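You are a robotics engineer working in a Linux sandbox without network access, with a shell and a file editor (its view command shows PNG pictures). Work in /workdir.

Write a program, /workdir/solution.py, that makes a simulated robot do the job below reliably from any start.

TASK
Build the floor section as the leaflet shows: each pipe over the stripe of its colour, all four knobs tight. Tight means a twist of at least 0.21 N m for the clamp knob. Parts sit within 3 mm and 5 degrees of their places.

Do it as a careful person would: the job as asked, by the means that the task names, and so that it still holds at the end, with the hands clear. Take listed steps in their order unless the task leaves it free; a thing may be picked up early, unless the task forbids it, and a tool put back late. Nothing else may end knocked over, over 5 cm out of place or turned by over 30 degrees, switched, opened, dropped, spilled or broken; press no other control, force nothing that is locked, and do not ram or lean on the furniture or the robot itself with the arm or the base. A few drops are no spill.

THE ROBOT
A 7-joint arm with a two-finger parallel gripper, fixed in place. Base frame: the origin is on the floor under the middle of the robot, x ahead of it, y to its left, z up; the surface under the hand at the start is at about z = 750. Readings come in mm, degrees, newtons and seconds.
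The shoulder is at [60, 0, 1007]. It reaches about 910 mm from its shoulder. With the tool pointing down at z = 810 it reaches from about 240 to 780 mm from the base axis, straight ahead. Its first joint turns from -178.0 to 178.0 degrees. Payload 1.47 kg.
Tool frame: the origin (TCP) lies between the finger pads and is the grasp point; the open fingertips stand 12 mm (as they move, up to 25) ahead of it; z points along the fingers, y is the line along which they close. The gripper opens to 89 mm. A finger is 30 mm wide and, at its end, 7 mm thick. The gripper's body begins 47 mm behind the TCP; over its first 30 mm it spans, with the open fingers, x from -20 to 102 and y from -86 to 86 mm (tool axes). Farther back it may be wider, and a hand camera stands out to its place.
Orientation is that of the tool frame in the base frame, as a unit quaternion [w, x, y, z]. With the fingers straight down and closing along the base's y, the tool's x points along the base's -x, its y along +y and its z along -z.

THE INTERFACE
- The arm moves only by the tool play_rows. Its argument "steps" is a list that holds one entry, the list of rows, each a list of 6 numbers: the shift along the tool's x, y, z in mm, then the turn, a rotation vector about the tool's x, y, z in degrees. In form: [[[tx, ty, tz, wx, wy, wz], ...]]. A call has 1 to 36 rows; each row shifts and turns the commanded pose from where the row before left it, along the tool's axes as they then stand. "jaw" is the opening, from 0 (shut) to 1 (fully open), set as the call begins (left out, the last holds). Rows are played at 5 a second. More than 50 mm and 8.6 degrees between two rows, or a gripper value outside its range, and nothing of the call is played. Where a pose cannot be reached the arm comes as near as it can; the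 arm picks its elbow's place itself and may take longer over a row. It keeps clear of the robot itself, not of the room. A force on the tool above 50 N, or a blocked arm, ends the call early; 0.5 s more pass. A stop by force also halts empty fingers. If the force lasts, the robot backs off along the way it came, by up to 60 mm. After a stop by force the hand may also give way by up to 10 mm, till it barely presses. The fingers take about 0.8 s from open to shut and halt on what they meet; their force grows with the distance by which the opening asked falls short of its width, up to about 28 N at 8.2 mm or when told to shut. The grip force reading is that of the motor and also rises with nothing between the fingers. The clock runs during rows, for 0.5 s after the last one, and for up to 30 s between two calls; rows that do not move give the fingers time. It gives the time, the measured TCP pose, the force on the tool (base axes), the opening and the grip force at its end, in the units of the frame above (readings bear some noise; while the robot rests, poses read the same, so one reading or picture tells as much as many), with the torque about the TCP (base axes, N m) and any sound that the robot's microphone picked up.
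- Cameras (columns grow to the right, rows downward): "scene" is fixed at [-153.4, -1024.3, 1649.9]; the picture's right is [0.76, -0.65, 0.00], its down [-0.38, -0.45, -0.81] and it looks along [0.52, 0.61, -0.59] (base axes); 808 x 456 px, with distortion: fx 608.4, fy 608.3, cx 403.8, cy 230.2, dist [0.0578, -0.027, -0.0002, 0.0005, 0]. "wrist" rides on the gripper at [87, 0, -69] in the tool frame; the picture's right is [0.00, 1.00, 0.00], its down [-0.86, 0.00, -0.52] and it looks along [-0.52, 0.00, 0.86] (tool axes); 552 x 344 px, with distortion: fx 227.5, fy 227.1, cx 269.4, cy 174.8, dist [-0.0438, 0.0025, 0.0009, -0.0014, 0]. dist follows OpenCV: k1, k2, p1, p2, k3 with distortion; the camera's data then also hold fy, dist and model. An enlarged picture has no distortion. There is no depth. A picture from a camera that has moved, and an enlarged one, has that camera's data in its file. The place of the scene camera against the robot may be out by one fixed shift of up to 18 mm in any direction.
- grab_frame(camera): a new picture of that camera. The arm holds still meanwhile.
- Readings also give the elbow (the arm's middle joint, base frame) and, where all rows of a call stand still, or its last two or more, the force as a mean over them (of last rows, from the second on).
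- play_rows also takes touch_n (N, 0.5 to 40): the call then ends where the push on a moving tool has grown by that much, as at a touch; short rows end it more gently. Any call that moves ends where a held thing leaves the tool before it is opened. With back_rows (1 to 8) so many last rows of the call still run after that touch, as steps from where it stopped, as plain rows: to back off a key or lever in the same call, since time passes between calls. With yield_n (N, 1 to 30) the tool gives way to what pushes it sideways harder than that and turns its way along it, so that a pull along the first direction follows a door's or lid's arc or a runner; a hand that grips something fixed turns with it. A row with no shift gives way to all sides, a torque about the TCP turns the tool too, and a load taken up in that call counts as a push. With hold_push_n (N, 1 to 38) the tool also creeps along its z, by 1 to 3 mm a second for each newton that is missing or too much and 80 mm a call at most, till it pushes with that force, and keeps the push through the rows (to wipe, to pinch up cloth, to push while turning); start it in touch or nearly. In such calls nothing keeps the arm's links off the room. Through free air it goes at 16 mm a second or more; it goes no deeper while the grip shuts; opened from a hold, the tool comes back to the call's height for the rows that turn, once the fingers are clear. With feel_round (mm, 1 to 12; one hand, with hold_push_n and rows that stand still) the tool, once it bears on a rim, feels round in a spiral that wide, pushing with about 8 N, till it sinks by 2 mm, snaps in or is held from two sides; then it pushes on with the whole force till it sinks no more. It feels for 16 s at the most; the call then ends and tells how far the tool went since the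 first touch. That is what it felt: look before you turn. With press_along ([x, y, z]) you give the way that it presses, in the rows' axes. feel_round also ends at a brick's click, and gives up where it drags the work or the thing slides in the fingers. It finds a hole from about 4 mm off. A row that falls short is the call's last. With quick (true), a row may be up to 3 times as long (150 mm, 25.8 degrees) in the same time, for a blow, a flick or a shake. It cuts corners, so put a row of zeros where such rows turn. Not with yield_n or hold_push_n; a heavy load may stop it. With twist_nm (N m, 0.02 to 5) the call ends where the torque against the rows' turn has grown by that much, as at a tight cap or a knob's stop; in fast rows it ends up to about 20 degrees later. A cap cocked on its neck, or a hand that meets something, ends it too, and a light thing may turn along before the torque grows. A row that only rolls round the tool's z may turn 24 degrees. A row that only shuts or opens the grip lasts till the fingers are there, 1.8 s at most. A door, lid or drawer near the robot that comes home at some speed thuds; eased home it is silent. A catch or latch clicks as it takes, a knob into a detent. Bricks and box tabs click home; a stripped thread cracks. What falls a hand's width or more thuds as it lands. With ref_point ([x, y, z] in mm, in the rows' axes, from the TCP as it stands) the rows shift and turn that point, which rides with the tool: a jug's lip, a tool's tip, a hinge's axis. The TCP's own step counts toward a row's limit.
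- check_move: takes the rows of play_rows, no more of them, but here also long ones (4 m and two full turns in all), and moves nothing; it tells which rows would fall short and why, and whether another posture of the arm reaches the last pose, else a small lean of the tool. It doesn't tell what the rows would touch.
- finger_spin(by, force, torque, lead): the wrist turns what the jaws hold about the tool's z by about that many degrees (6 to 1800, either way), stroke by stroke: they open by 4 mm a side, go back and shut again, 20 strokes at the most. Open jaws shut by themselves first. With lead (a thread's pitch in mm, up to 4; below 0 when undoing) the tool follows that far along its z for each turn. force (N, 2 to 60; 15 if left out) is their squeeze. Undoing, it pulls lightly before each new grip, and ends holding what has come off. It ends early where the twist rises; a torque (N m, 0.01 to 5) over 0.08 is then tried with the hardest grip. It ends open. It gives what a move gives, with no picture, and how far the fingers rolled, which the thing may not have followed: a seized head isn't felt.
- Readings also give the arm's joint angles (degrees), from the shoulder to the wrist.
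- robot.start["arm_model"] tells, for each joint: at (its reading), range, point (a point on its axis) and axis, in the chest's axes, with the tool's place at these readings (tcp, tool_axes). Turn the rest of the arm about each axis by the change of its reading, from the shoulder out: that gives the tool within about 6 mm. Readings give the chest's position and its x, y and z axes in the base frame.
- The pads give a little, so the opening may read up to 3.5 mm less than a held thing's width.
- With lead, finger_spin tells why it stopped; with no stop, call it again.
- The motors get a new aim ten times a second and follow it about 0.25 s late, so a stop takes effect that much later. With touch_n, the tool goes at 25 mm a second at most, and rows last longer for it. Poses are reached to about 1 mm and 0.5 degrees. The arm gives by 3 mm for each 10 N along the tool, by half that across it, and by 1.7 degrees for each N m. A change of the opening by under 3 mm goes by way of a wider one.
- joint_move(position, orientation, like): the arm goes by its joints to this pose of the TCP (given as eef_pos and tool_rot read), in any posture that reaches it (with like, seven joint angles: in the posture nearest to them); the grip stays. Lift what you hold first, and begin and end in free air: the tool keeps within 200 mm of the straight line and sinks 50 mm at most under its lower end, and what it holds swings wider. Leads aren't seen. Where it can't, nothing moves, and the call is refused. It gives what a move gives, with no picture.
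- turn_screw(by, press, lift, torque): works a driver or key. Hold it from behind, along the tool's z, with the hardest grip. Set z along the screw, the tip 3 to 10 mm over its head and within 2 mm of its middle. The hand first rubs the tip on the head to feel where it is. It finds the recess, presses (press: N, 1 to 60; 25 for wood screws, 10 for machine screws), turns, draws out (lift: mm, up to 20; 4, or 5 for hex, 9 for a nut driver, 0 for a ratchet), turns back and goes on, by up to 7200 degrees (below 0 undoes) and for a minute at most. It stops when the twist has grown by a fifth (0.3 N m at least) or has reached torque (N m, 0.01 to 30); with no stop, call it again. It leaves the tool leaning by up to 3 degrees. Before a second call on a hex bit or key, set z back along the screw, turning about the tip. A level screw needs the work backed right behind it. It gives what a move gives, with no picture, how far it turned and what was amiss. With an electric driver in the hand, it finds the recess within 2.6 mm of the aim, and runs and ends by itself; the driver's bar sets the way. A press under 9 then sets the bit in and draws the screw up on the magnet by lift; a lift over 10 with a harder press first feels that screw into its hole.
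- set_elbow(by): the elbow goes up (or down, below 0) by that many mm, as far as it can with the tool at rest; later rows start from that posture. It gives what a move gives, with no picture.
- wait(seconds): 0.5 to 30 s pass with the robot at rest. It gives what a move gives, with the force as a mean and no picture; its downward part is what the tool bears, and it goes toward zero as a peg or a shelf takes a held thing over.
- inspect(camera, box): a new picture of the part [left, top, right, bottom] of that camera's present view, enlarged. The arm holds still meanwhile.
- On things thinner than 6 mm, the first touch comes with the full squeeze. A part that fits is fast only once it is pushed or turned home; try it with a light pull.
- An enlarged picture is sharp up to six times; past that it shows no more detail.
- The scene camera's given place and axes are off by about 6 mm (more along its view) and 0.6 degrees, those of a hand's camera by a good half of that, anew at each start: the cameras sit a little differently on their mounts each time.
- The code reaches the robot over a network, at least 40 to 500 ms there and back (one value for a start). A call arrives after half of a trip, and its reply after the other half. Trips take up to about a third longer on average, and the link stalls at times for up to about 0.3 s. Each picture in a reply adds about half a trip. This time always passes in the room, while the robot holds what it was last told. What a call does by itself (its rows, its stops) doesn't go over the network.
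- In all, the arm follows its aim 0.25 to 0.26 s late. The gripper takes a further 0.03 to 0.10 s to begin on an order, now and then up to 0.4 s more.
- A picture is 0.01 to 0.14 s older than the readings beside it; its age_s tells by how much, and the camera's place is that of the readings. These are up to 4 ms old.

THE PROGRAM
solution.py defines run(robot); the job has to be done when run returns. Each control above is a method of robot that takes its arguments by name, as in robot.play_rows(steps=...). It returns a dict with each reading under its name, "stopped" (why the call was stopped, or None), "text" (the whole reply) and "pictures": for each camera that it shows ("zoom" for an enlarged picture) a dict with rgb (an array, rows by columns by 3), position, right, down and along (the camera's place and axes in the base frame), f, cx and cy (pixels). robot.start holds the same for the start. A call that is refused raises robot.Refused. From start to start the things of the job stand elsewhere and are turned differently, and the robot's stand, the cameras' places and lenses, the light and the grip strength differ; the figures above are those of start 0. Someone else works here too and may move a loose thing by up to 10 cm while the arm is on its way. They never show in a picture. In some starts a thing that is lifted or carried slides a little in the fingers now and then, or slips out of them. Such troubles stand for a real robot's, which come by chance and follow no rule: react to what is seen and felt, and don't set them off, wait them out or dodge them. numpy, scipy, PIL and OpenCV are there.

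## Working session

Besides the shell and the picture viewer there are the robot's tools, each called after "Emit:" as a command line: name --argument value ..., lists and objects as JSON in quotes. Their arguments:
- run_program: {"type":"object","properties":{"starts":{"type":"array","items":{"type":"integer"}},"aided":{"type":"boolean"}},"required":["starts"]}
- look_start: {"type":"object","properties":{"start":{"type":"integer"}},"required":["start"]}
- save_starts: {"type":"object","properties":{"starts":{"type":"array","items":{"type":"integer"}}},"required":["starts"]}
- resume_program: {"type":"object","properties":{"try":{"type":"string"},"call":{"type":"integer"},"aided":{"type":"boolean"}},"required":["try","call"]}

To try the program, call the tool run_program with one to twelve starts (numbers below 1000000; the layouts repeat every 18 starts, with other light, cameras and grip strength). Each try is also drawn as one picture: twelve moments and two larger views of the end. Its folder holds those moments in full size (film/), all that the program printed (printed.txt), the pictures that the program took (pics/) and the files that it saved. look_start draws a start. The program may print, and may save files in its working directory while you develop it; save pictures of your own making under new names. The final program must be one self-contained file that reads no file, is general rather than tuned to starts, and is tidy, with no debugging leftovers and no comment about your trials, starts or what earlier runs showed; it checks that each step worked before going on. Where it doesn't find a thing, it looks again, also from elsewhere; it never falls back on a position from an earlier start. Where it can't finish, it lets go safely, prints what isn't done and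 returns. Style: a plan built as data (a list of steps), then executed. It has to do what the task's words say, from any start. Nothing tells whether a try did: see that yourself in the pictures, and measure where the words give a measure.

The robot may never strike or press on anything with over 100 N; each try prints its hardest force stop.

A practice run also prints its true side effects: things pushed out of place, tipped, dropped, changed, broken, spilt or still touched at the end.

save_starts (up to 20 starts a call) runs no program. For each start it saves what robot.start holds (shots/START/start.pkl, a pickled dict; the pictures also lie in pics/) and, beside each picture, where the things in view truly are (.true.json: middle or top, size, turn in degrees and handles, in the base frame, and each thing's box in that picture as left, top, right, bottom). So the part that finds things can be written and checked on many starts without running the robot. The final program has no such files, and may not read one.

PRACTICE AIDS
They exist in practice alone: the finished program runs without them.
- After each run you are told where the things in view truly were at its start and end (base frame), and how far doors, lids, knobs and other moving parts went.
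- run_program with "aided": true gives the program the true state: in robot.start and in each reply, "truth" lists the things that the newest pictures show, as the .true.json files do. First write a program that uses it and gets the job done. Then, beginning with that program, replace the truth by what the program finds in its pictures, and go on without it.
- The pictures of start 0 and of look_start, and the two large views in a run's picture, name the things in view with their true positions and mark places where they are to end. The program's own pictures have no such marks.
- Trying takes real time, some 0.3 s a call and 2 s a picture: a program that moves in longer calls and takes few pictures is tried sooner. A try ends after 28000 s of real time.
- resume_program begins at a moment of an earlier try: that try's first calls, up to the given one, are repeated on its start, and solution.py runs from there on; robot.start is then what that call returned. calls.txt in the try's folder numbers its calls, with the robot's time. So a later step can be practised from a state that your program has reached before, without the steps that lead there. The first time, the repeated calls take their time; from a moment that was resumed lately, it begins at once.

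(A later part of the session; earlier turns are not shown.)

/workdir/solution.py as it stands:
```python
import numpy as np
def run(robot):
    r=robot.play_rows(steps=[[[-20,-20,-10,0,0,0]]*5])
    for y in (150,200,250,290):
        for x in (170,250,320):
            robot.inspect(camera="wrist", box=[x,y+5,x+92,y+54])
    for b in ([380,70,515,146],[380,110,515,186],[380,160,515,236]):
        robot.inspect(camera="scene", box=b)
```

View /workdir/pics/leaf.png

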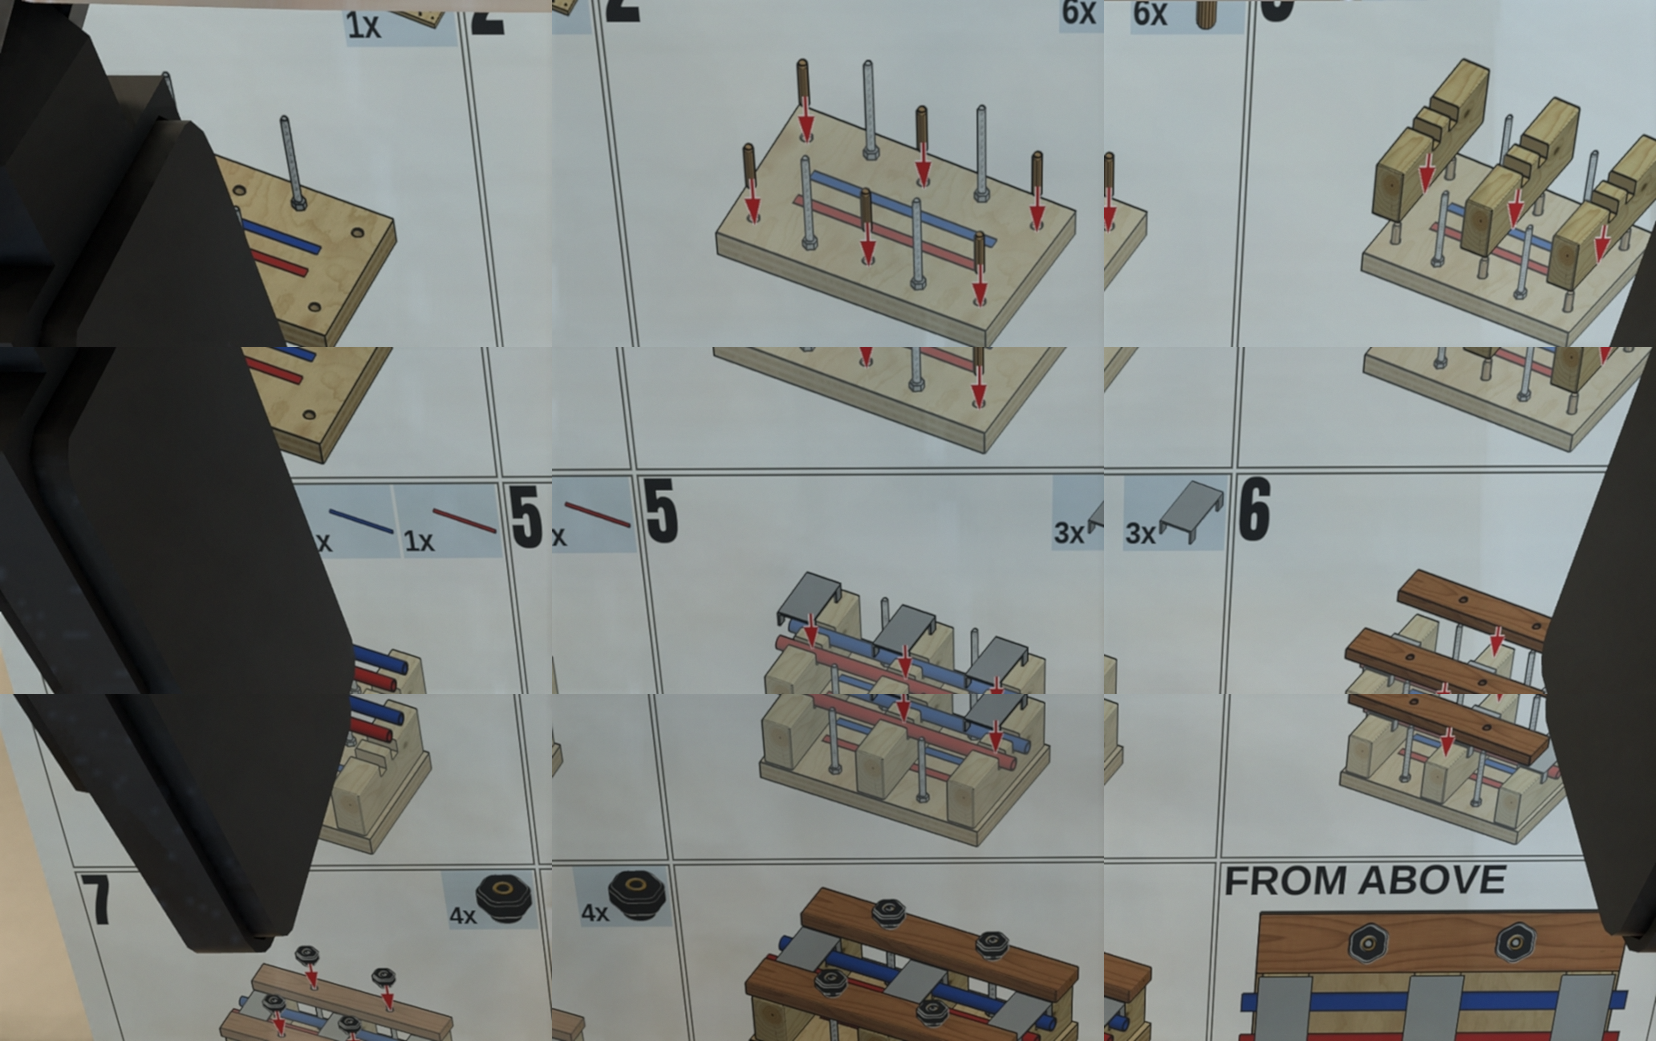

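View /workdir/pics/m_scene0.png

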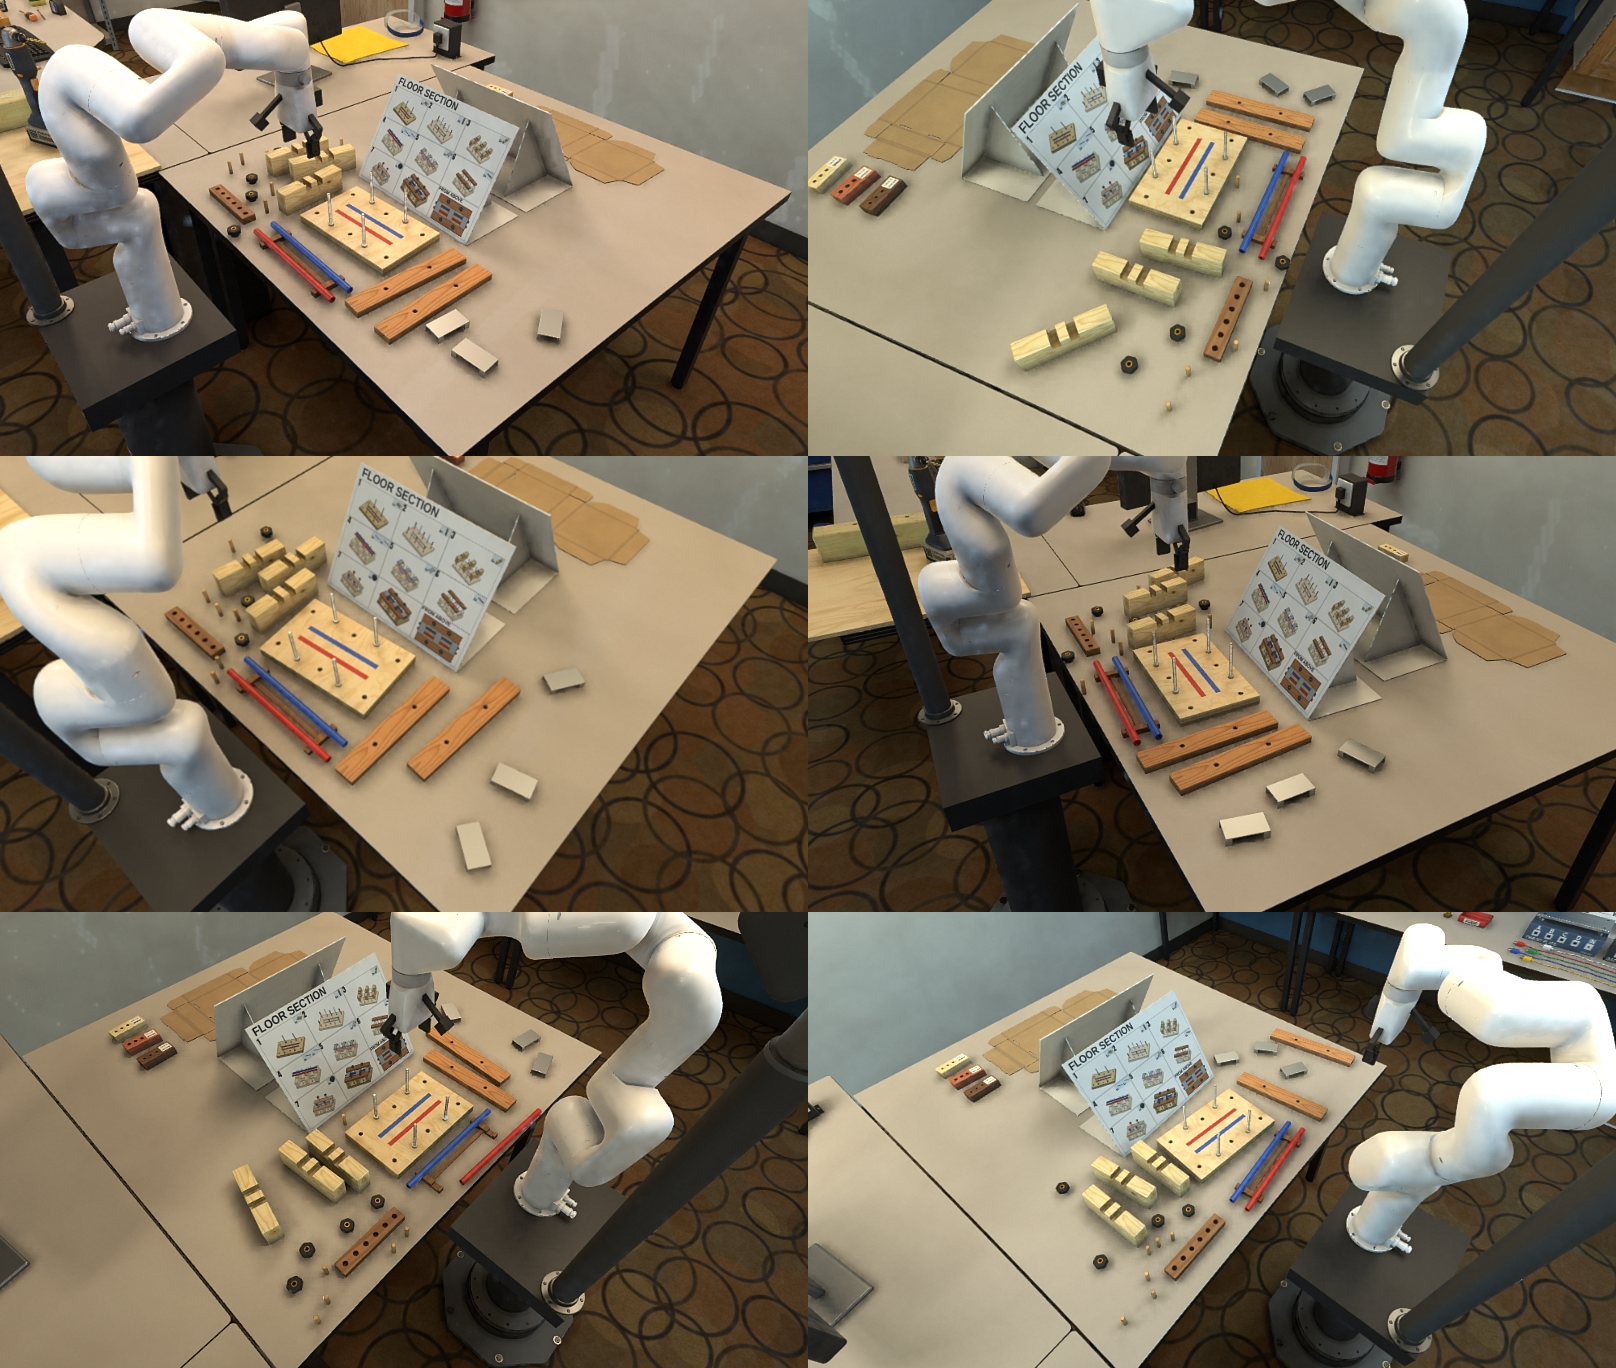

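View /workdir/pics/m_scene1.png

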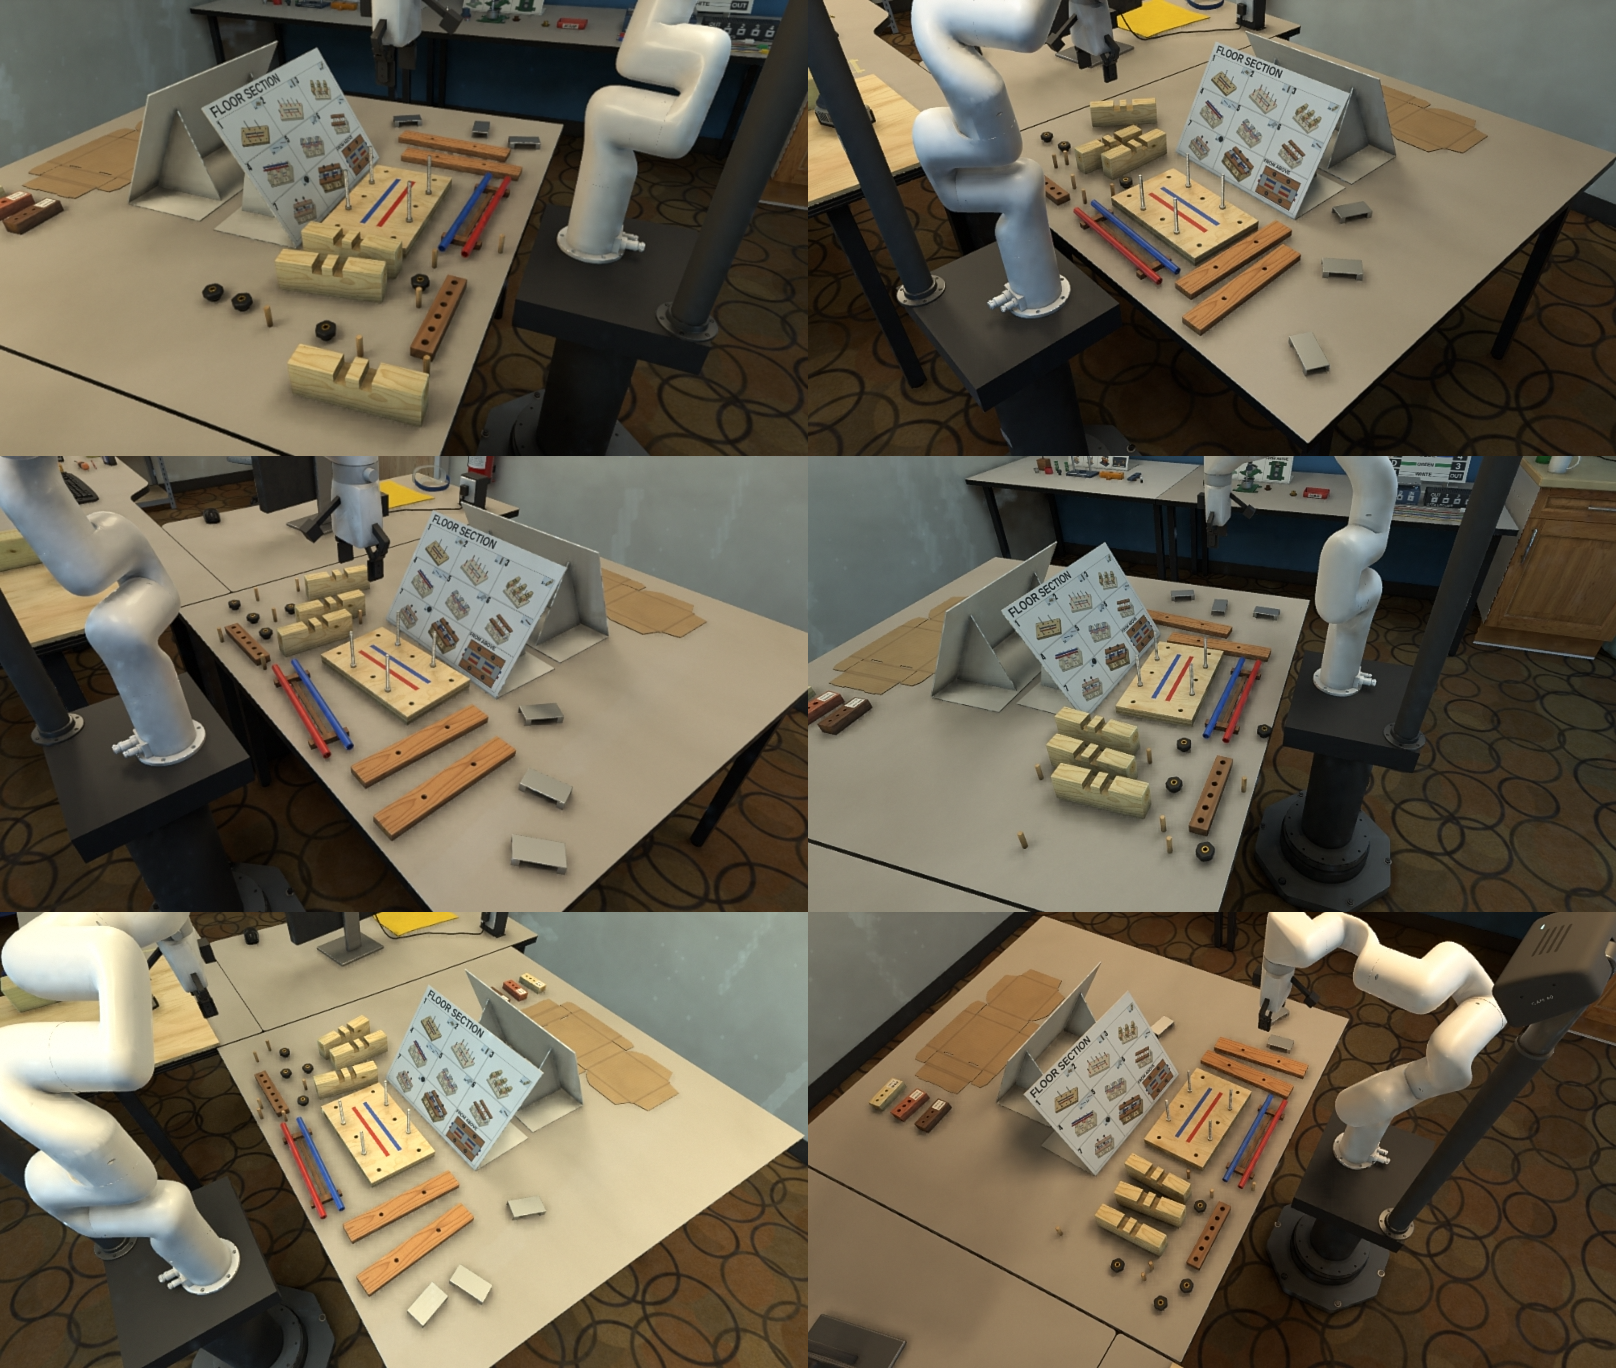

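View /workdir/pics/m_scene2.png

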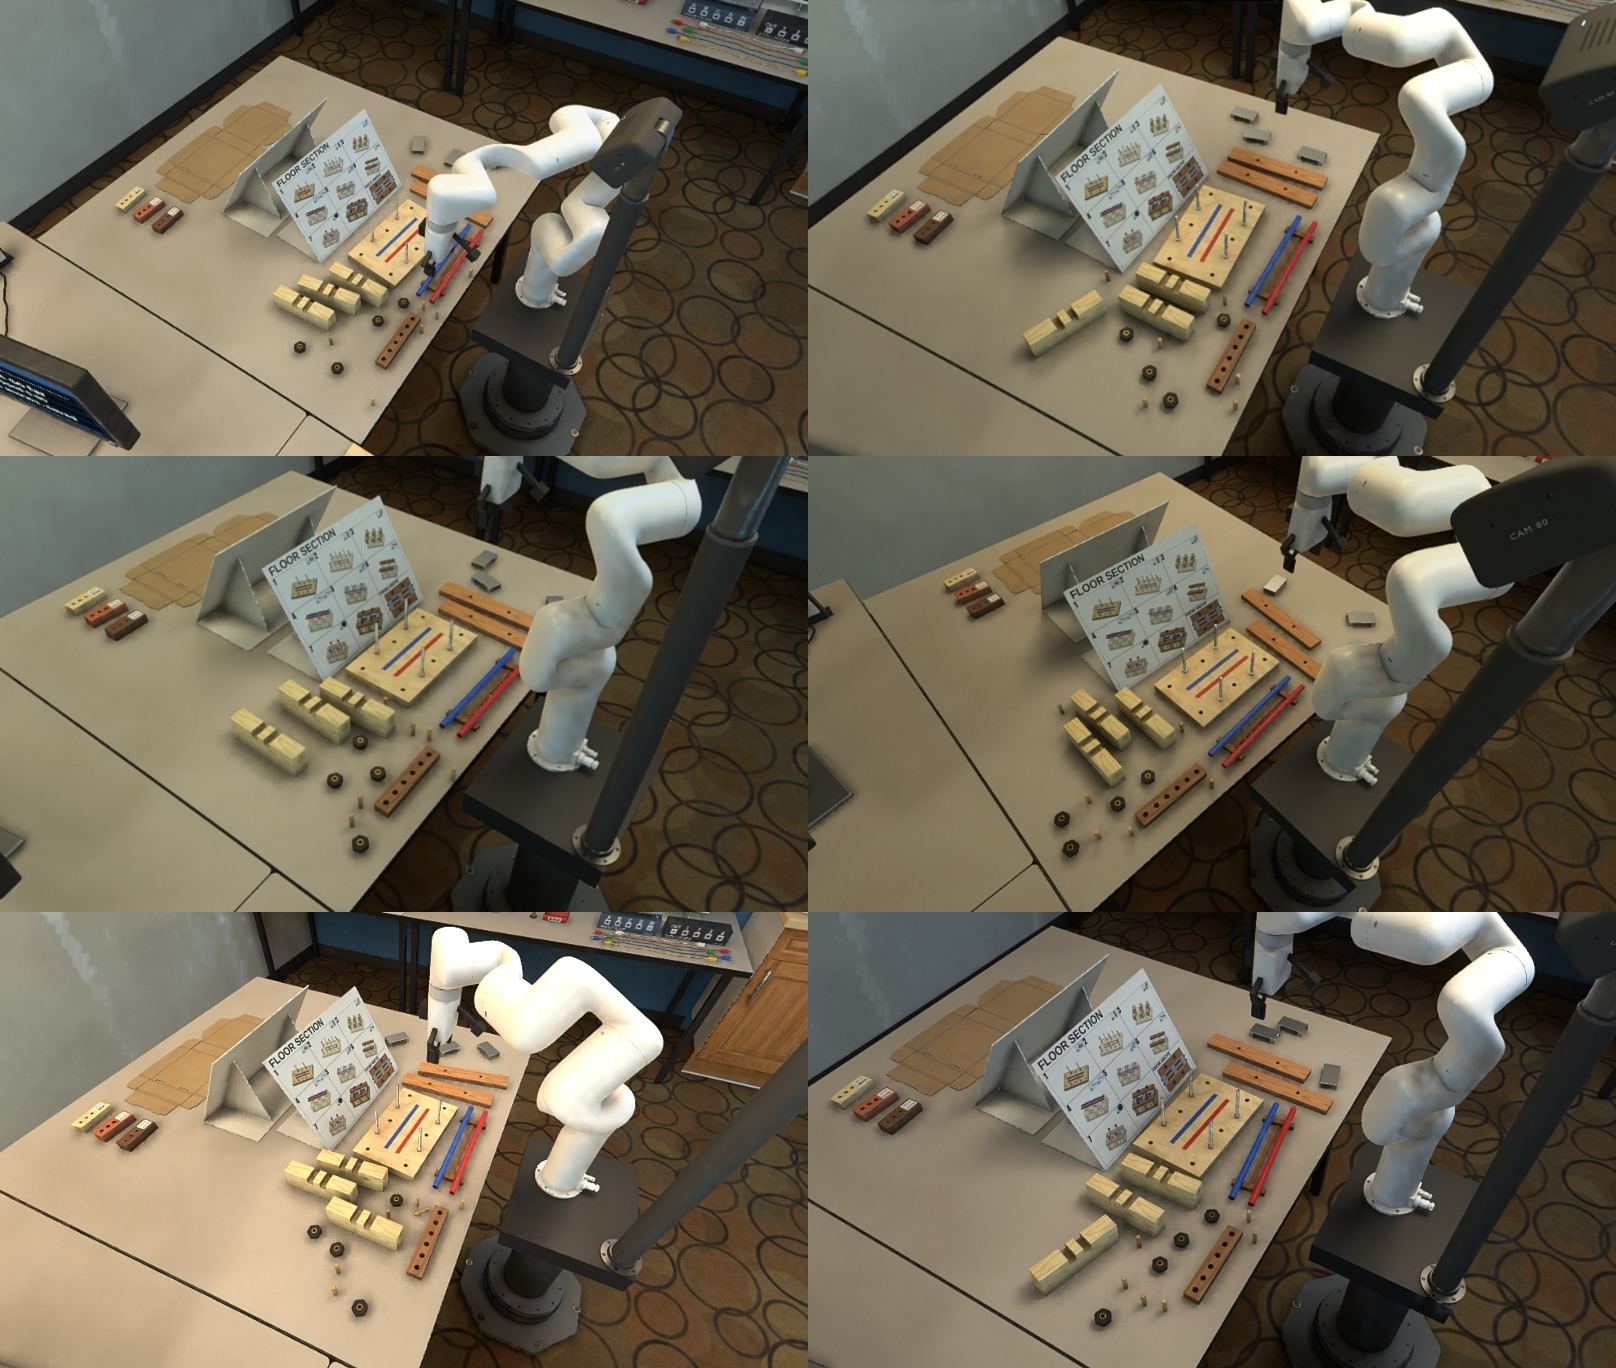

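```bash
cd /workdir; python3 - <<'EOF'
import json
for i in range(18):
    T=[]
    for c in ('scene','wrist'):
        for t in json.load(open(f'shots/{i}/pics/000_{c}.true.json'))['things']:
            if not any(t['name']==u['name'] and t['centre']==u['centre'] for u in T): T.append(t)
    s=f'{i}: '
    for n in sorted(set(t['name'] for t in T)):
        s+=' |'+n.split()[-1 if 'pipe' not in n.split()[-1] else 0]+' '+' '.join(f"({t['centre'][0]:.0f},{t['centre'][1]:.0f}"+(f",{t['yaw']:.0f}" if 'dowel' not in n else '')+(f",z{t['centre'][2]:.0f}" if n.endswith('pipe') or t['tilt'] else '')+")" for t in T if t['name']==n)
    print(s)
EOF
```

```text
0:  |blue (396,-45,-90,z766) |batten (516,-256,-4) |base (568,-47,-85) |dowel (420,187) (442,423) (760,332) (492,447) (474,250) (555,413) |joist (542,167,-86) (643,257,78) (615,341,-92) |guard (486,-413,-95) (647,-545,123) (468,-507,6) |red (350,-45,-90,z766)
1:  |blue (296,-95,-90,z766) |batten (415,-303,0) |base (499,-110,90) |dowel (217,127) (294,356) (376,-116) (336,-18) (301,428) (229,275) |joist (409,128,-85) (471,223,-89) (539,390,-42) |guard (664,-425,-81) (413,-502,62) (279,-508,137) |red (250,-95,-90,z766)
2:  |blue (296,55,-90,z766) |batten (396,-149,0) |base (444,74,-83) |dowel (217,221) (361,332) (342,377) (248,247) (501,539) (348,437) |joist (460,278,-89) (554,348,-90) (479,422,-97) |guard (312,-421,144) (464,-402,13) (733,-341,58) |red (250,55,-90,z766)
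3:  |blue (290,6,-93,z766) |batten (370,-202,0) |base (438,15,-92) |dowel (330,264) (583,216) (480,467) (327,198) (195,81) (297,331) |joist (453,229,-82) (609,484,-74) (501,387,-82) |guard (319,-439,-103) (438,-398,-91) (613,-382,22) |red (244,9,-93,z766)
4:  |blue (296,55,-90,z766) |batten (413,-165,1) |base (427,64,-90) |dowel (218,304) (237,521) (213,352) (285,483) (222,558) (556,185) |joist (465,287,-89) (486,349,-86) (510,488,76) |guard (290,-358,-163) (383,-415,170) (637,-359,57) |red (205,-45,-92,z758)
5:  |blue (387,12,-84,z766) |batten (488,-233,5) |base (547,16,84) |dowel (441,403) (360,467) (399,448) (436,375) (421,342) (371,545) |joist (577,221,-92) (618,311,97) (565,393,-89) |guard (656,-397,-63) (519,-359,-30) (731,-266,-35) |red (341,8,-84,z766)
6:  |blue (314,-7,-92,z766) |batten (393,-217,0) |base (473,42,-89) |dowel (246,440) (514,434) (352,439) (319,194) (216,103) (308,306) |joist (465,237,-89) (463,318,-80) (318,511,-85) |guard (269,-398,-72) (400,-445,-170) (618,-430,119) |red (268,-6,-92,z766)
7:  |blue (298,2,-92,z766) |batten (415,-203,0) |base (434,-11,-91) |dowel (363,165) (336,378) (318,265) (464,364) (365,372) (301,194) |joist (498,251,-88) (465,315,-91) (616,458,54) |guard (723,-272,64) (323,-475,-28) (547,-378,-139) |red (252,4,-92,z766)
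8:  |blue (342,-85,-99,z766) |batten (439,-314,-1) |base (531,-93,-85) |dowel (274,279) (307,107) (602,147) (426,292) (438,428) (559,413) |joist (461,132,-95) (548,205,-97) (651,338,77) |guard (424,-608,41) (537,-530,-161) (685,-395,60) |red (296,-78,-99,z766)
9:  |blue (321,166,-91,z766) |batten (403,-49,0) |base (467,146,-88) |dowel (418,423) (551,673) (328,572) (209,440) (614,527) (301,610) |joist (551,397,-94) (520,479,-94) (465,543,-90) |guard (310,-285,89) (465,-279,9) (611,-325,114) |red (275,167,-91,z766)
10:  |blue (380,119,-95,z766) |batten (499,-104,-1) |base (556,131,-90) |dowel (380,585) (307,350) (320,386) (433,616) (460,391) (362,305) |joist (571,333,-99) (666,431,90) (656,514,-79) |guard (420,-329,-75) (521,-342,-157) (747,-265,-111) |red (334,123,-95,z766)
11:  |blue (346,105,-90,z766) |batten (449,-105,-3) |base (503,107,-93) |dowel (407,590) (404,558) (359,318) (441,294) (656,583) (268,250) |joist (504,348,-94) (484,421,-86) (492,504,-91) |guard (402,-269,95) (464,-385,-25) (782,-163,168) |red (300,105,-90,z766)
12:  |blue (346,55,-90,z766) |batten (447,-161,-2) (484,-236,1) |base (496,69,-97) |dowel (470,477) (275,312) (311,242) (262,247) (251,67) (272,562) |joist (509,288,-90) (560,362,-82) (592,436,-87) |guard (544,-359,-177) (691,-354,27) |red (300,55,-90,z766)
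13:  |blue (336,30,-91,z766) |batten (466,-213,-2) |base (517,32,-87) |dowel (256,426) (392,203) (428,507) (684,272) (470,374) (277,371) |joist (515,237,-89) (515,315,-92) (686,433,-24) |guard (656,-469,91) (391,-384,-89) (577,-393,100) |red (290,31,-91,z766)
14:  |blue (286,-50,-91,z766) |batten (381,-261,-3) |base (477,-50,-91) |dowel (332,157) (293,417) (295,148) (307,373) (427,132) (196,208) |joist (465,187,-89) (533,253,-93) (551,375,-91) |guard (278,-446,-145) (493,-435,72) (554,-530,1) |red (240,-50,-91,z766)
15:  |blue (292,82,-85,z766) |batten (370,-152,-1) |base (445,57,-88) |dowel (637,433) (381,242) (256,490) (219,290) (382,517) (300,546) |joist (459,296,-87) (531,379,-86) (465,443,-90) |guard (242,-290,8) (309,-411,-45) (596,-342,-168) |red (246,78,-85,z766)
16:  |blue (353,16,-90,z766) |batten (450,-200,2) |base (496,20,-95) |dowel (360,252,z755) (474,468) (428,302) (456,511) (377,238) (272,202) |joist (567,225,94) (618,294,-90) (466,351,-92) |guard (385,-462,50) (521,-414,140) (715,-393,137) |red (307,16,-90,z766)
17:  |blue (383,52,-82,z766) |batten (434,-171,0) |base (537,48,-93) |dowel (268,279) (390,514) (304,239) (473,410) (443,502) (349,504) |joist (514,258,-87) (546,353,-93) (561,503,-16) |guard (327,-281,16) (507,-428,88) (562,-359,-89) |red (337,46,-82,z766)
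```

```bash
mkdir -p /workdir/src /workdir/exp; cd /workdir; pip list 2>/dev/null | head -40; cat > exp/lib0.py <<'EOF'
import math, time, pickle
import numpy as np, cv2
from scipy.spatial.transform import Rotation as Rot

def pose(R, p):
    T=np.eye(4); T[:3,:3]=R; T[:3,3]=p; return T
def down(heading, tilt=0.0):
    h=math.radians(heading)
    R=np.array([[math.cos(h),math.sin(h),0],[math.sin(h),-math.cos(h),0],[0,0,-1.0]])
    return R@Rot.from_euler('y',tilt,degrees=True).as_matrix()
class Kin:
    def __init__(s,start):
        m=start['arm_model']; s.q0=np.radians(m['at']); s.lim=np.radians(m['range'])
        C=np.array(start['chest axes']).T; c=np.array(start['chest position'])
        s.pt=np.array(m['point'])@C.T+c; s.ax=np.array(m['axis'])@C.T
        s.ax/=np.linalg.norm(s.ax,axis=1)[:,None]
        s.T0=pose(Rot.from_matrix(C@np.array(m['tool_axes']).T).as_matrix(), C@m['tcp']+c)
    def fk(s,q):
        R=np.eye(3); t=np.zeros(3); P=np.zeros((7,3)); A=np.zeros((7,3))
        for i in range(7):
            P[i]=R@s.pt[i]+t; A[i]=R@s.ax[i]
            Ri=cv2.Rodrigues(A[i]*(q[i]-s.q0[i]))[0]
            R=Ri@R; t=Ri@(t-P[i])+P[i]
        return pose(R,t)@s.T0,P,A
    def ik(s,T,q=None):
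        if q is None:
            az=math.atan2(T[1,3],T[0,3]-s.pt[0][0]); hd=math.atan2(T[1,0],T[0,0])
            q=np.array([az,0.1,0,1.7,0,1.3,(az-hd+math.pi)%(2*math.pi)-math.pi])
        q=q.copy()
        for it in range(60):
            F,P,A=s.fk(q)
            e=np.r_[(T[:3,3]-F[:3,3])/300,cv2.Rodrigues(T[:3,:3]@F[:3,:3].T)[0].ravel(),-0.1*q[2]]
            J=np.vstack([np.cross(A,F[:3,3]-P).T/300,A.T,[0,0,.1,0,0,0,0]])
            if np.abs(e[:6]).max()<1e-3: return q
            dq=np.linalg.solve(J.T@J+1e-3*np.eye(7),J.T@e)
            q=np.clip(q+dq*min(1,0.4/np.abs(dq).max()),s.lim[:,0],s.lim[:,1])
        return None
class Arm:
    def __init__(s,robot):
        s.r=robot; s.kin=Kin(robot.start); s.take(robot.start); s.log=[]; s.t0=time.time()
    def take(s,r):
        if 'eef_pos' in r:
            s.last=r; w,x,y,z=r['tool_rot']; s.T=pose(Rot.from_quat([x,y,z,w]).as_matrix(),r['eef_pos'])
        return r
    def show(s,tag=''):
        r=s.last; print(tag,f"rt{time.time()-s.t0:.0f}",r['clock'],r['eef_pos'],r['tool_rot'],'F',r['force'],'M',r['moment'],'op',r['opening'],r['grasp_force'],r['joint angles'],r['stopped'],[l for l in r['text'].split('\n') if l.split(':')[0] not in ('clock','eef_pos','tool_rot','force','moment','opening','grasp_force','joint angles','elbow','chest position','chest axes',"joints allow a turn about the tool's z of")],flush=True)
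    def jump(s,T):
        q=s.kin.ik(T); x,y,z,w=Rot.from_matrix(T[:3,:3]).as_quat()
        return s.take(s.r.joint_move(position=T[:3,3].tolist(),orientation=[w,x,y,z],like=np.degrees(q).tolist()))
    def rows(s,T,step=40,turn=8,A=None):
        A=s.T if A is None else A
        rv=Rot.from_matrix(A[:3,:3].T@T[:3,:3]).as_rotvec(); d=T[:3,3]-A[:3,3]
        n=max(1,math.ceil(np.linalg.norm(d)/step),math.ceil(np.degrees(np.linalg.norm(rv))/turn))
        out=[]
        for i in range(n):
            R=A[:3,:3]@Rot.from_rotvec(rv*i/n).as_matrix()
            out.append(np.r_[R.T@d/n,np.degrees(rv)/n].tolist())
        return out
    def move(s,T,step=40,**k):
        return s.take(s.r.play_rows(steps=[s.rows(T,step)],**k))
    def jaw(s,mm,n=1):
        return s.take(s.r.play_rows(steps=[[[0]*6]*n],jaw=mm/89))
    def pic(s,box=None,cam='wrist',tag=''):
        r=s.r.grab_frame(camera=cam) if box is None else s.r.inspect(camera=cam,box=box)
        p=list(r['pictures'].values())[0]; p=dict(p); p['T']=s.T.copy(); p['tag']=tag; p['truth']=r.get('truth'); s.log.append(p); return p
    def save(s):
        pickle.dump(s.log,open('log.pkl','wb'))
EOF
cat > exp/e1.py <<'EOF'
def run(robot):
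    a=Arm(robot); a.show()
    b=[t for t in robot.start['truth'] if 'base' in t['name']][0]; C=np.array(b['centre']); C[2]=772
    for hd,tilt,dist in [(0,0,260),(0,-20,260),(80,0,260),(-80,0,260),(150,0,260),(-150,10,260),(150,20,400)]:
        R=down(hd,tilt); 
        d=np.array([-math.sin(math.radians(18)),0,math.cos(math.radians(18))])
        p=C-R@(np.array([87,0,-69])+d*dist)
        T=pose(R,p); print('want',p.round(1)); a.jump(T); a.show('jump')
        a.move(T); a.show('move')
        a.pic(tag='full'); a.pic([110,20,430,220],tag='zoom'); a.show('pic')
    a.save()
EOF
cat exp/lib0.py exp/e1.py > solution.py
```

```text
(no output)
```

Emit:
run_program --starts '[0]' --aided true

```text
start 0: the program crashed; ended at 29 s after 24 calls; force stops 0; side effects: none; picture: runs/005_start0/film.png
truly, at the start (base frame, mm): floor section base middle [568.0, -47.0, 808.0], turned -85.0 degrees; fluted dowel middle [420.0, 187.0, 770.0], turned 3.0 degrees; fluted dowel middle [442.0, 423.0, 770.0], turned -107.0 degrees; fluted dowel middle [760.0, 332.0, 770.0], turned -59.0 degrees; fluted dowel middle [492.0, 447.0, 770.0], turned 45.0 degrees; fluted dowel middle [474.0, 250.0, 770.0], turned 153.0 degrees; fluted dowel middle [555.0, 413.0, 770.0], turned -50.0 degrees; notched joist middle [542.0, 167.0, 781.0], turned -86.0 degrees; pipe guard middle [486.0, -413.0, 759.0], turned -95.0 degrees; notched joist middle [643.0, 257.0, 781.0], turned 78.0 degrees; pipe guard middle [647.0, -545.0, 759.0], turned 123.0 degrees; notched joist middle [615.0, 341.0, 781.0], turned -92.0 degrees; pipe guard middle [468.0, -507.0, 759.0], turned 6.0 degrees; red pipe middle [350.0, -45.0, 766.0], turned -90.0 degrees; blue pipe middle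 [396.0, -45.0, 766.0], turned -90.0 degrees; floor batten middle [516.0, -256.0, 759.0], turned -4.0 degrees
truly, at the end (base frame, mm): floor section base middle [568.0, -47.0, 808.0], turned -85.0 degrees; fluted dowel middle [420.0, 187.0, 770.0], turned 3.0 degrees; fluted dowel middle [442.0, 423.0, 770.0], turned -107.0 degrees; fluted dowel middle [760.0, 332.0, 770.0], turned -59.0 degrees; fluted dowel middle [492.0, 447.0, 770.0], turned 45.0 degrees; fluted dowel middle [474.0, 250.0, 770.0], turned 153.0 degrees; fluted dowel middle [555.0, 413.0, 770.0], turned -50.0 degrees; notched joist middle [542.0, 167.0, 781.0], turned -86.0 degrees; pipe guard middle [486.0, -413.0, 759.0], turned -95.0 degrees; notched joist middle [643.0, 257.0, 781.0], turned 78.0 degrees; pipe guard middle [647.0, -545.0, 759.0], turned 123.0 degrees; notched joist middle [615.0, 341.0, 781.0], turned -92.0 degrees; pipe guard middle [468.0, -507.0, 759.0], turned 6.0 degrees; red pipe middle [350.0, -45.0, 766.0], turned -90.0 degrees; blue pipe middle [396.0, -45.0, 766.0], turned -90.0 degrees; floor batten middle [516.0, -256.0, 759.0], turned -4.0 degrees
 rt17 14.4 [567.0, -40.5, 950.4] [0.0, 0.766, -0.643, -0.001] F [-0.5, -0.7, 0.5] M [0.0, 0.01, 0.02] op 88.8 0.0 [-3.5, 8.3, -1.2, 109.6, 0.2, 62.2, 75.4] None []
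move rt19 15.2 [567.0, -40.4, 950.4] [0.0, 0.766, -0.643, -0.001] F [0.1, -0.1, 0.0] M [0.0, 0.01, -0.01] op 88.8 0.1 [-3.5, 8.3, -1.1, 109.6, 0.2, 62.2, 75.3] None []
pic rt20 15.2 [567.0, -40.4, 950.4] [0.0, 0.766, -0.643, -0.001] F [0.1, -0.1, 0.0] M [0.0, 0.01, -0.01] op 88.8 0.1 [-3.5, 8.3, -1.1, 109.6, 0.2, 62.2, 75.3] None []
want [573.8 -50.3 950.3]
jump rt23 20.6 [574.2, -50.0, 950.4] [0.001, 0.26, 0.966, -0.001] F [1.3, -0.1, -0.2] M [0.0, -0.01, 0.03] op 88.8 0.0 [-6.5, 9.6, 1.1, 107.9, -0.4, 62.3, -155.1] None []
move rt24 21.6 [573.6, -51.0, 950.5] [-0.003, 0.256, 0.967, 0.0] F [0.9, 0.1, 0.1] M [0.01, 0.04, -0.02] op 88.8 0.1 [-6.7, 9.8, 1.1, 107.6, -0.1, 62.8, -155.9] None []
pic rt25 21.6 [573.6, -51.0, 950.5] [-0.003, 0.256, 0.967, 0.0] F [0.9, 0.1, 0.1] M [0.01, 0.04, -0.02] op 88.8 0.1 [-6.7, 9.8, 1.1, 107.6, -0.1, 62.8, -155.9] None []
want [600.5 -28.2 946.4]
jump rt29 28.5 [600.1, -28.4, 946.0] [-0.085, -0.255, 0.963, -0.023] F [-0.2, 0.2, -1.1] M [-0.01, 0.02, 0.0] op 88.8 0.0 [0.4, 21.5, -1.5, 91.0, -4.8, 76.2, 150.8] None []
move rt31 29.2 [601.0, -27.7, 947.1] [-0.085, -0.26, 0.962, -0.024] F [0.7, 0.0, -0.4] M [-0.01, 0.0, 0.03] op 88.8 0.0 [0.4, 21.6, -1.4, 90.7, -4.9, 76.3, 150.4] None []
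pic rt32 29.2 [601.0, -27.7, 947.1] [-0.085, -0.26, 0.962, -0.024] F [0.7, 0.0, -0.4] M [-0.01, 0.0, 0.03] op 88.8 0.0 [0.4, 21.6, -1.4, 90.7, -4.9, 76.3, 150.4] None []
want [ 630.5  -83.1 1077.2]
AttributeError: 'NoneType' object has no attribute 'degrees'

The above exception was the direct cause of the following exception:

Traceback (most recent call last):
  File "solution.py", line 75, in run
    T=pose(R,p); print('want',p.round(1)); a.jump(T); a.show('jump')
                                           ~~~~~~^^^
  File "solution.py", line 49, in jump
    return s.take(s.r.joint_move(position=T[:3,3].tolist(),orientation=[w,x,y,z],like=np.degrees(q).tolist()))
                                                                                      ~~~~~~~~~~^^^
TypeError: loop of ufunc does not support argument 0 of type NoneType which has no callable degrees method
```

```bash
cd /workdir; head -14 runs/005_start0/printed.txt | cut -c1-220; cat > exp/mont.py <<'EOF'
import sys,glob
from PIL import Image, ImageDraw
def mont(fs,out,cols=3,scale=1.0):
    ims=[Image.open(f).convert('RGB') for f in fs]
    w=int(max(i.size[0] for i in ims)*scale); h=int(max(i.size[1] for i in ims)*scale)
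    W=Image.new('RGB',(w*cols,h*((len(ims)+cols-1)//cols)))
    for j,(i,f) in enumerate(zip(ims,fs)):
        i=i.resize((int(i.size[0]*scale),int(i.size[1]*scale)),Image.LANCZOS)
        ImageDraw.Draw(i).text((3,3),f.split('/')[-1][:-4],fill=(0,255,255))
        W.paste(i,((j%cols)*w,(j//cols)*h))
    W.save(out)
if __name__=='__main__':
    mont(sys.argv[3:],'/workdir/pics/m.png',int(sys.argv[1]),float(sys.argv[2]))
EOF
python3 exp/mont.py 3 1 runs/005_start0/pics/*zoom.png; cat runs/005_start0/pics/004_zoom.json
```

```text
 rt0 0.0 [460.5, 46.0, 994.7] [0.0, 0.0, 1.0, 0.0] F [-0.3, 0.2, -0.3] M [0.02, -0.04, 0.04] op 88.8 0.0 [67.6, -24.7, -53.2, 125.9, -20.7, 70.7, -155.8] None []
want [561.3 -47.  950.3]
jump rt3 3.7 [561.1, -47.4, 949.8] [0.001, 1.0, 0.001, -0.001] F [0.3, 0.6, 0.0] M [0.0, -0.01, -0.01] op 88.8 0.1 [-2.6, 7.4, -2.9, 110.9, 0.3, 61.8, -5.7] None []
move rt3 4.4 [561.0, -47.1, 950.1] [0.0, 1.0, 0.001, 0.0] F [-0.3, 0.2, 0.3] M [0.05, -0.01, 0.02] op 88.8 0.2 [-2.6, 7.2, -2.9, 111.0, 0.4, 61.8, -5.7] None []
pic rt6 4.4 [561.0, -47.1, 950.1] [0.0, 1.0, 0.001, 0.0] F [-0.3, 0.2, 0.3] M [0.05, -0.01, 0.02] op 88.8 0.2 [-2.6, 7.2, -2.9, 111.0, 0.4, 61.8, -5.7] None []
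want [622.7 -47.  941.8]
jump rt7 6.3 [623.0, -47.5, 941.3] [0.0, 0.985, 0.0, -0.175] F [0.6, 0.0, -0.9] M [-0.03, 0.01, 0.01] op 88.8 0.0 [-2.6, 39.6, -2.7, 63.3, 0.0, 97.2, -4.9] None []
move rt8 7.1 [622.8, -45.8, 942.2] [0.0, 0.985, 0.0, -0.175] F [-0.2, 0.5, 0.2] M [0.01, -0.01, 0.0] op 88.8 0.1 [-2.4, 39.5, -2.7, 63.2, 0.0, 97.4, -4.8] None []
pic rt11 7.1 [622.8, -45.8, 942.2] [0.0, 0.985, 0.0, -0.175] F [-0.2, 0.5, 0.2] M [0.01, -0.01, 0.0] op 88.8 0.1 [-2.4, 39.5, -2.7, 63.2, 0.0, 97.4, -4.8] None []
want [566.8 -53.6 950.3]
jump rt13 9.6 [566.8, -54.0, 950.2] [0.002, 0.765, 0.644, -0.001] F [-0.3, 0.0, 0.0] M [0.0, 0.0, -0.02] op 88.8 0.1 [-7.4, 8.4, 1.4, 109.6, -0.4, 62.0, -85.9] None []
move rt13 10.3 [566.4, -53.5, 950.5] [-0.002, 0.767, 0.641, 0.002] F [-0.1, -0.1, 0.6] M [0.0, 0.0, -0.01] op 88.8 0.0 [-7.5, 8.3, 1.4, 109.6, 0.1, 62.1, -85.9] None []
pic rt15 10.3 [566.4, -53.5, 950.5] [-0.002, 0.767, 0.641, 0.002] F [-0.1, -0.1, 0.6] M [0.0, 0.0, -0.01] op 88.8 0.0 [-7.5, 8.3, 1.4, 109.6, 0.1, 62.1, -85.9] None []
want [566.8 -40.4 950.3]
{"position": [646.2, -46.8, 1019.5], "right": [0.0016, -1.0, 0.0009], "down": [-0.8554, -0.0008, 0.5179], "along": [-0.5179, -0.0016, -0.8554], "f": 374.8, "cx": 273.6, "cy": 269.2, "age_s": 0.053}
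```

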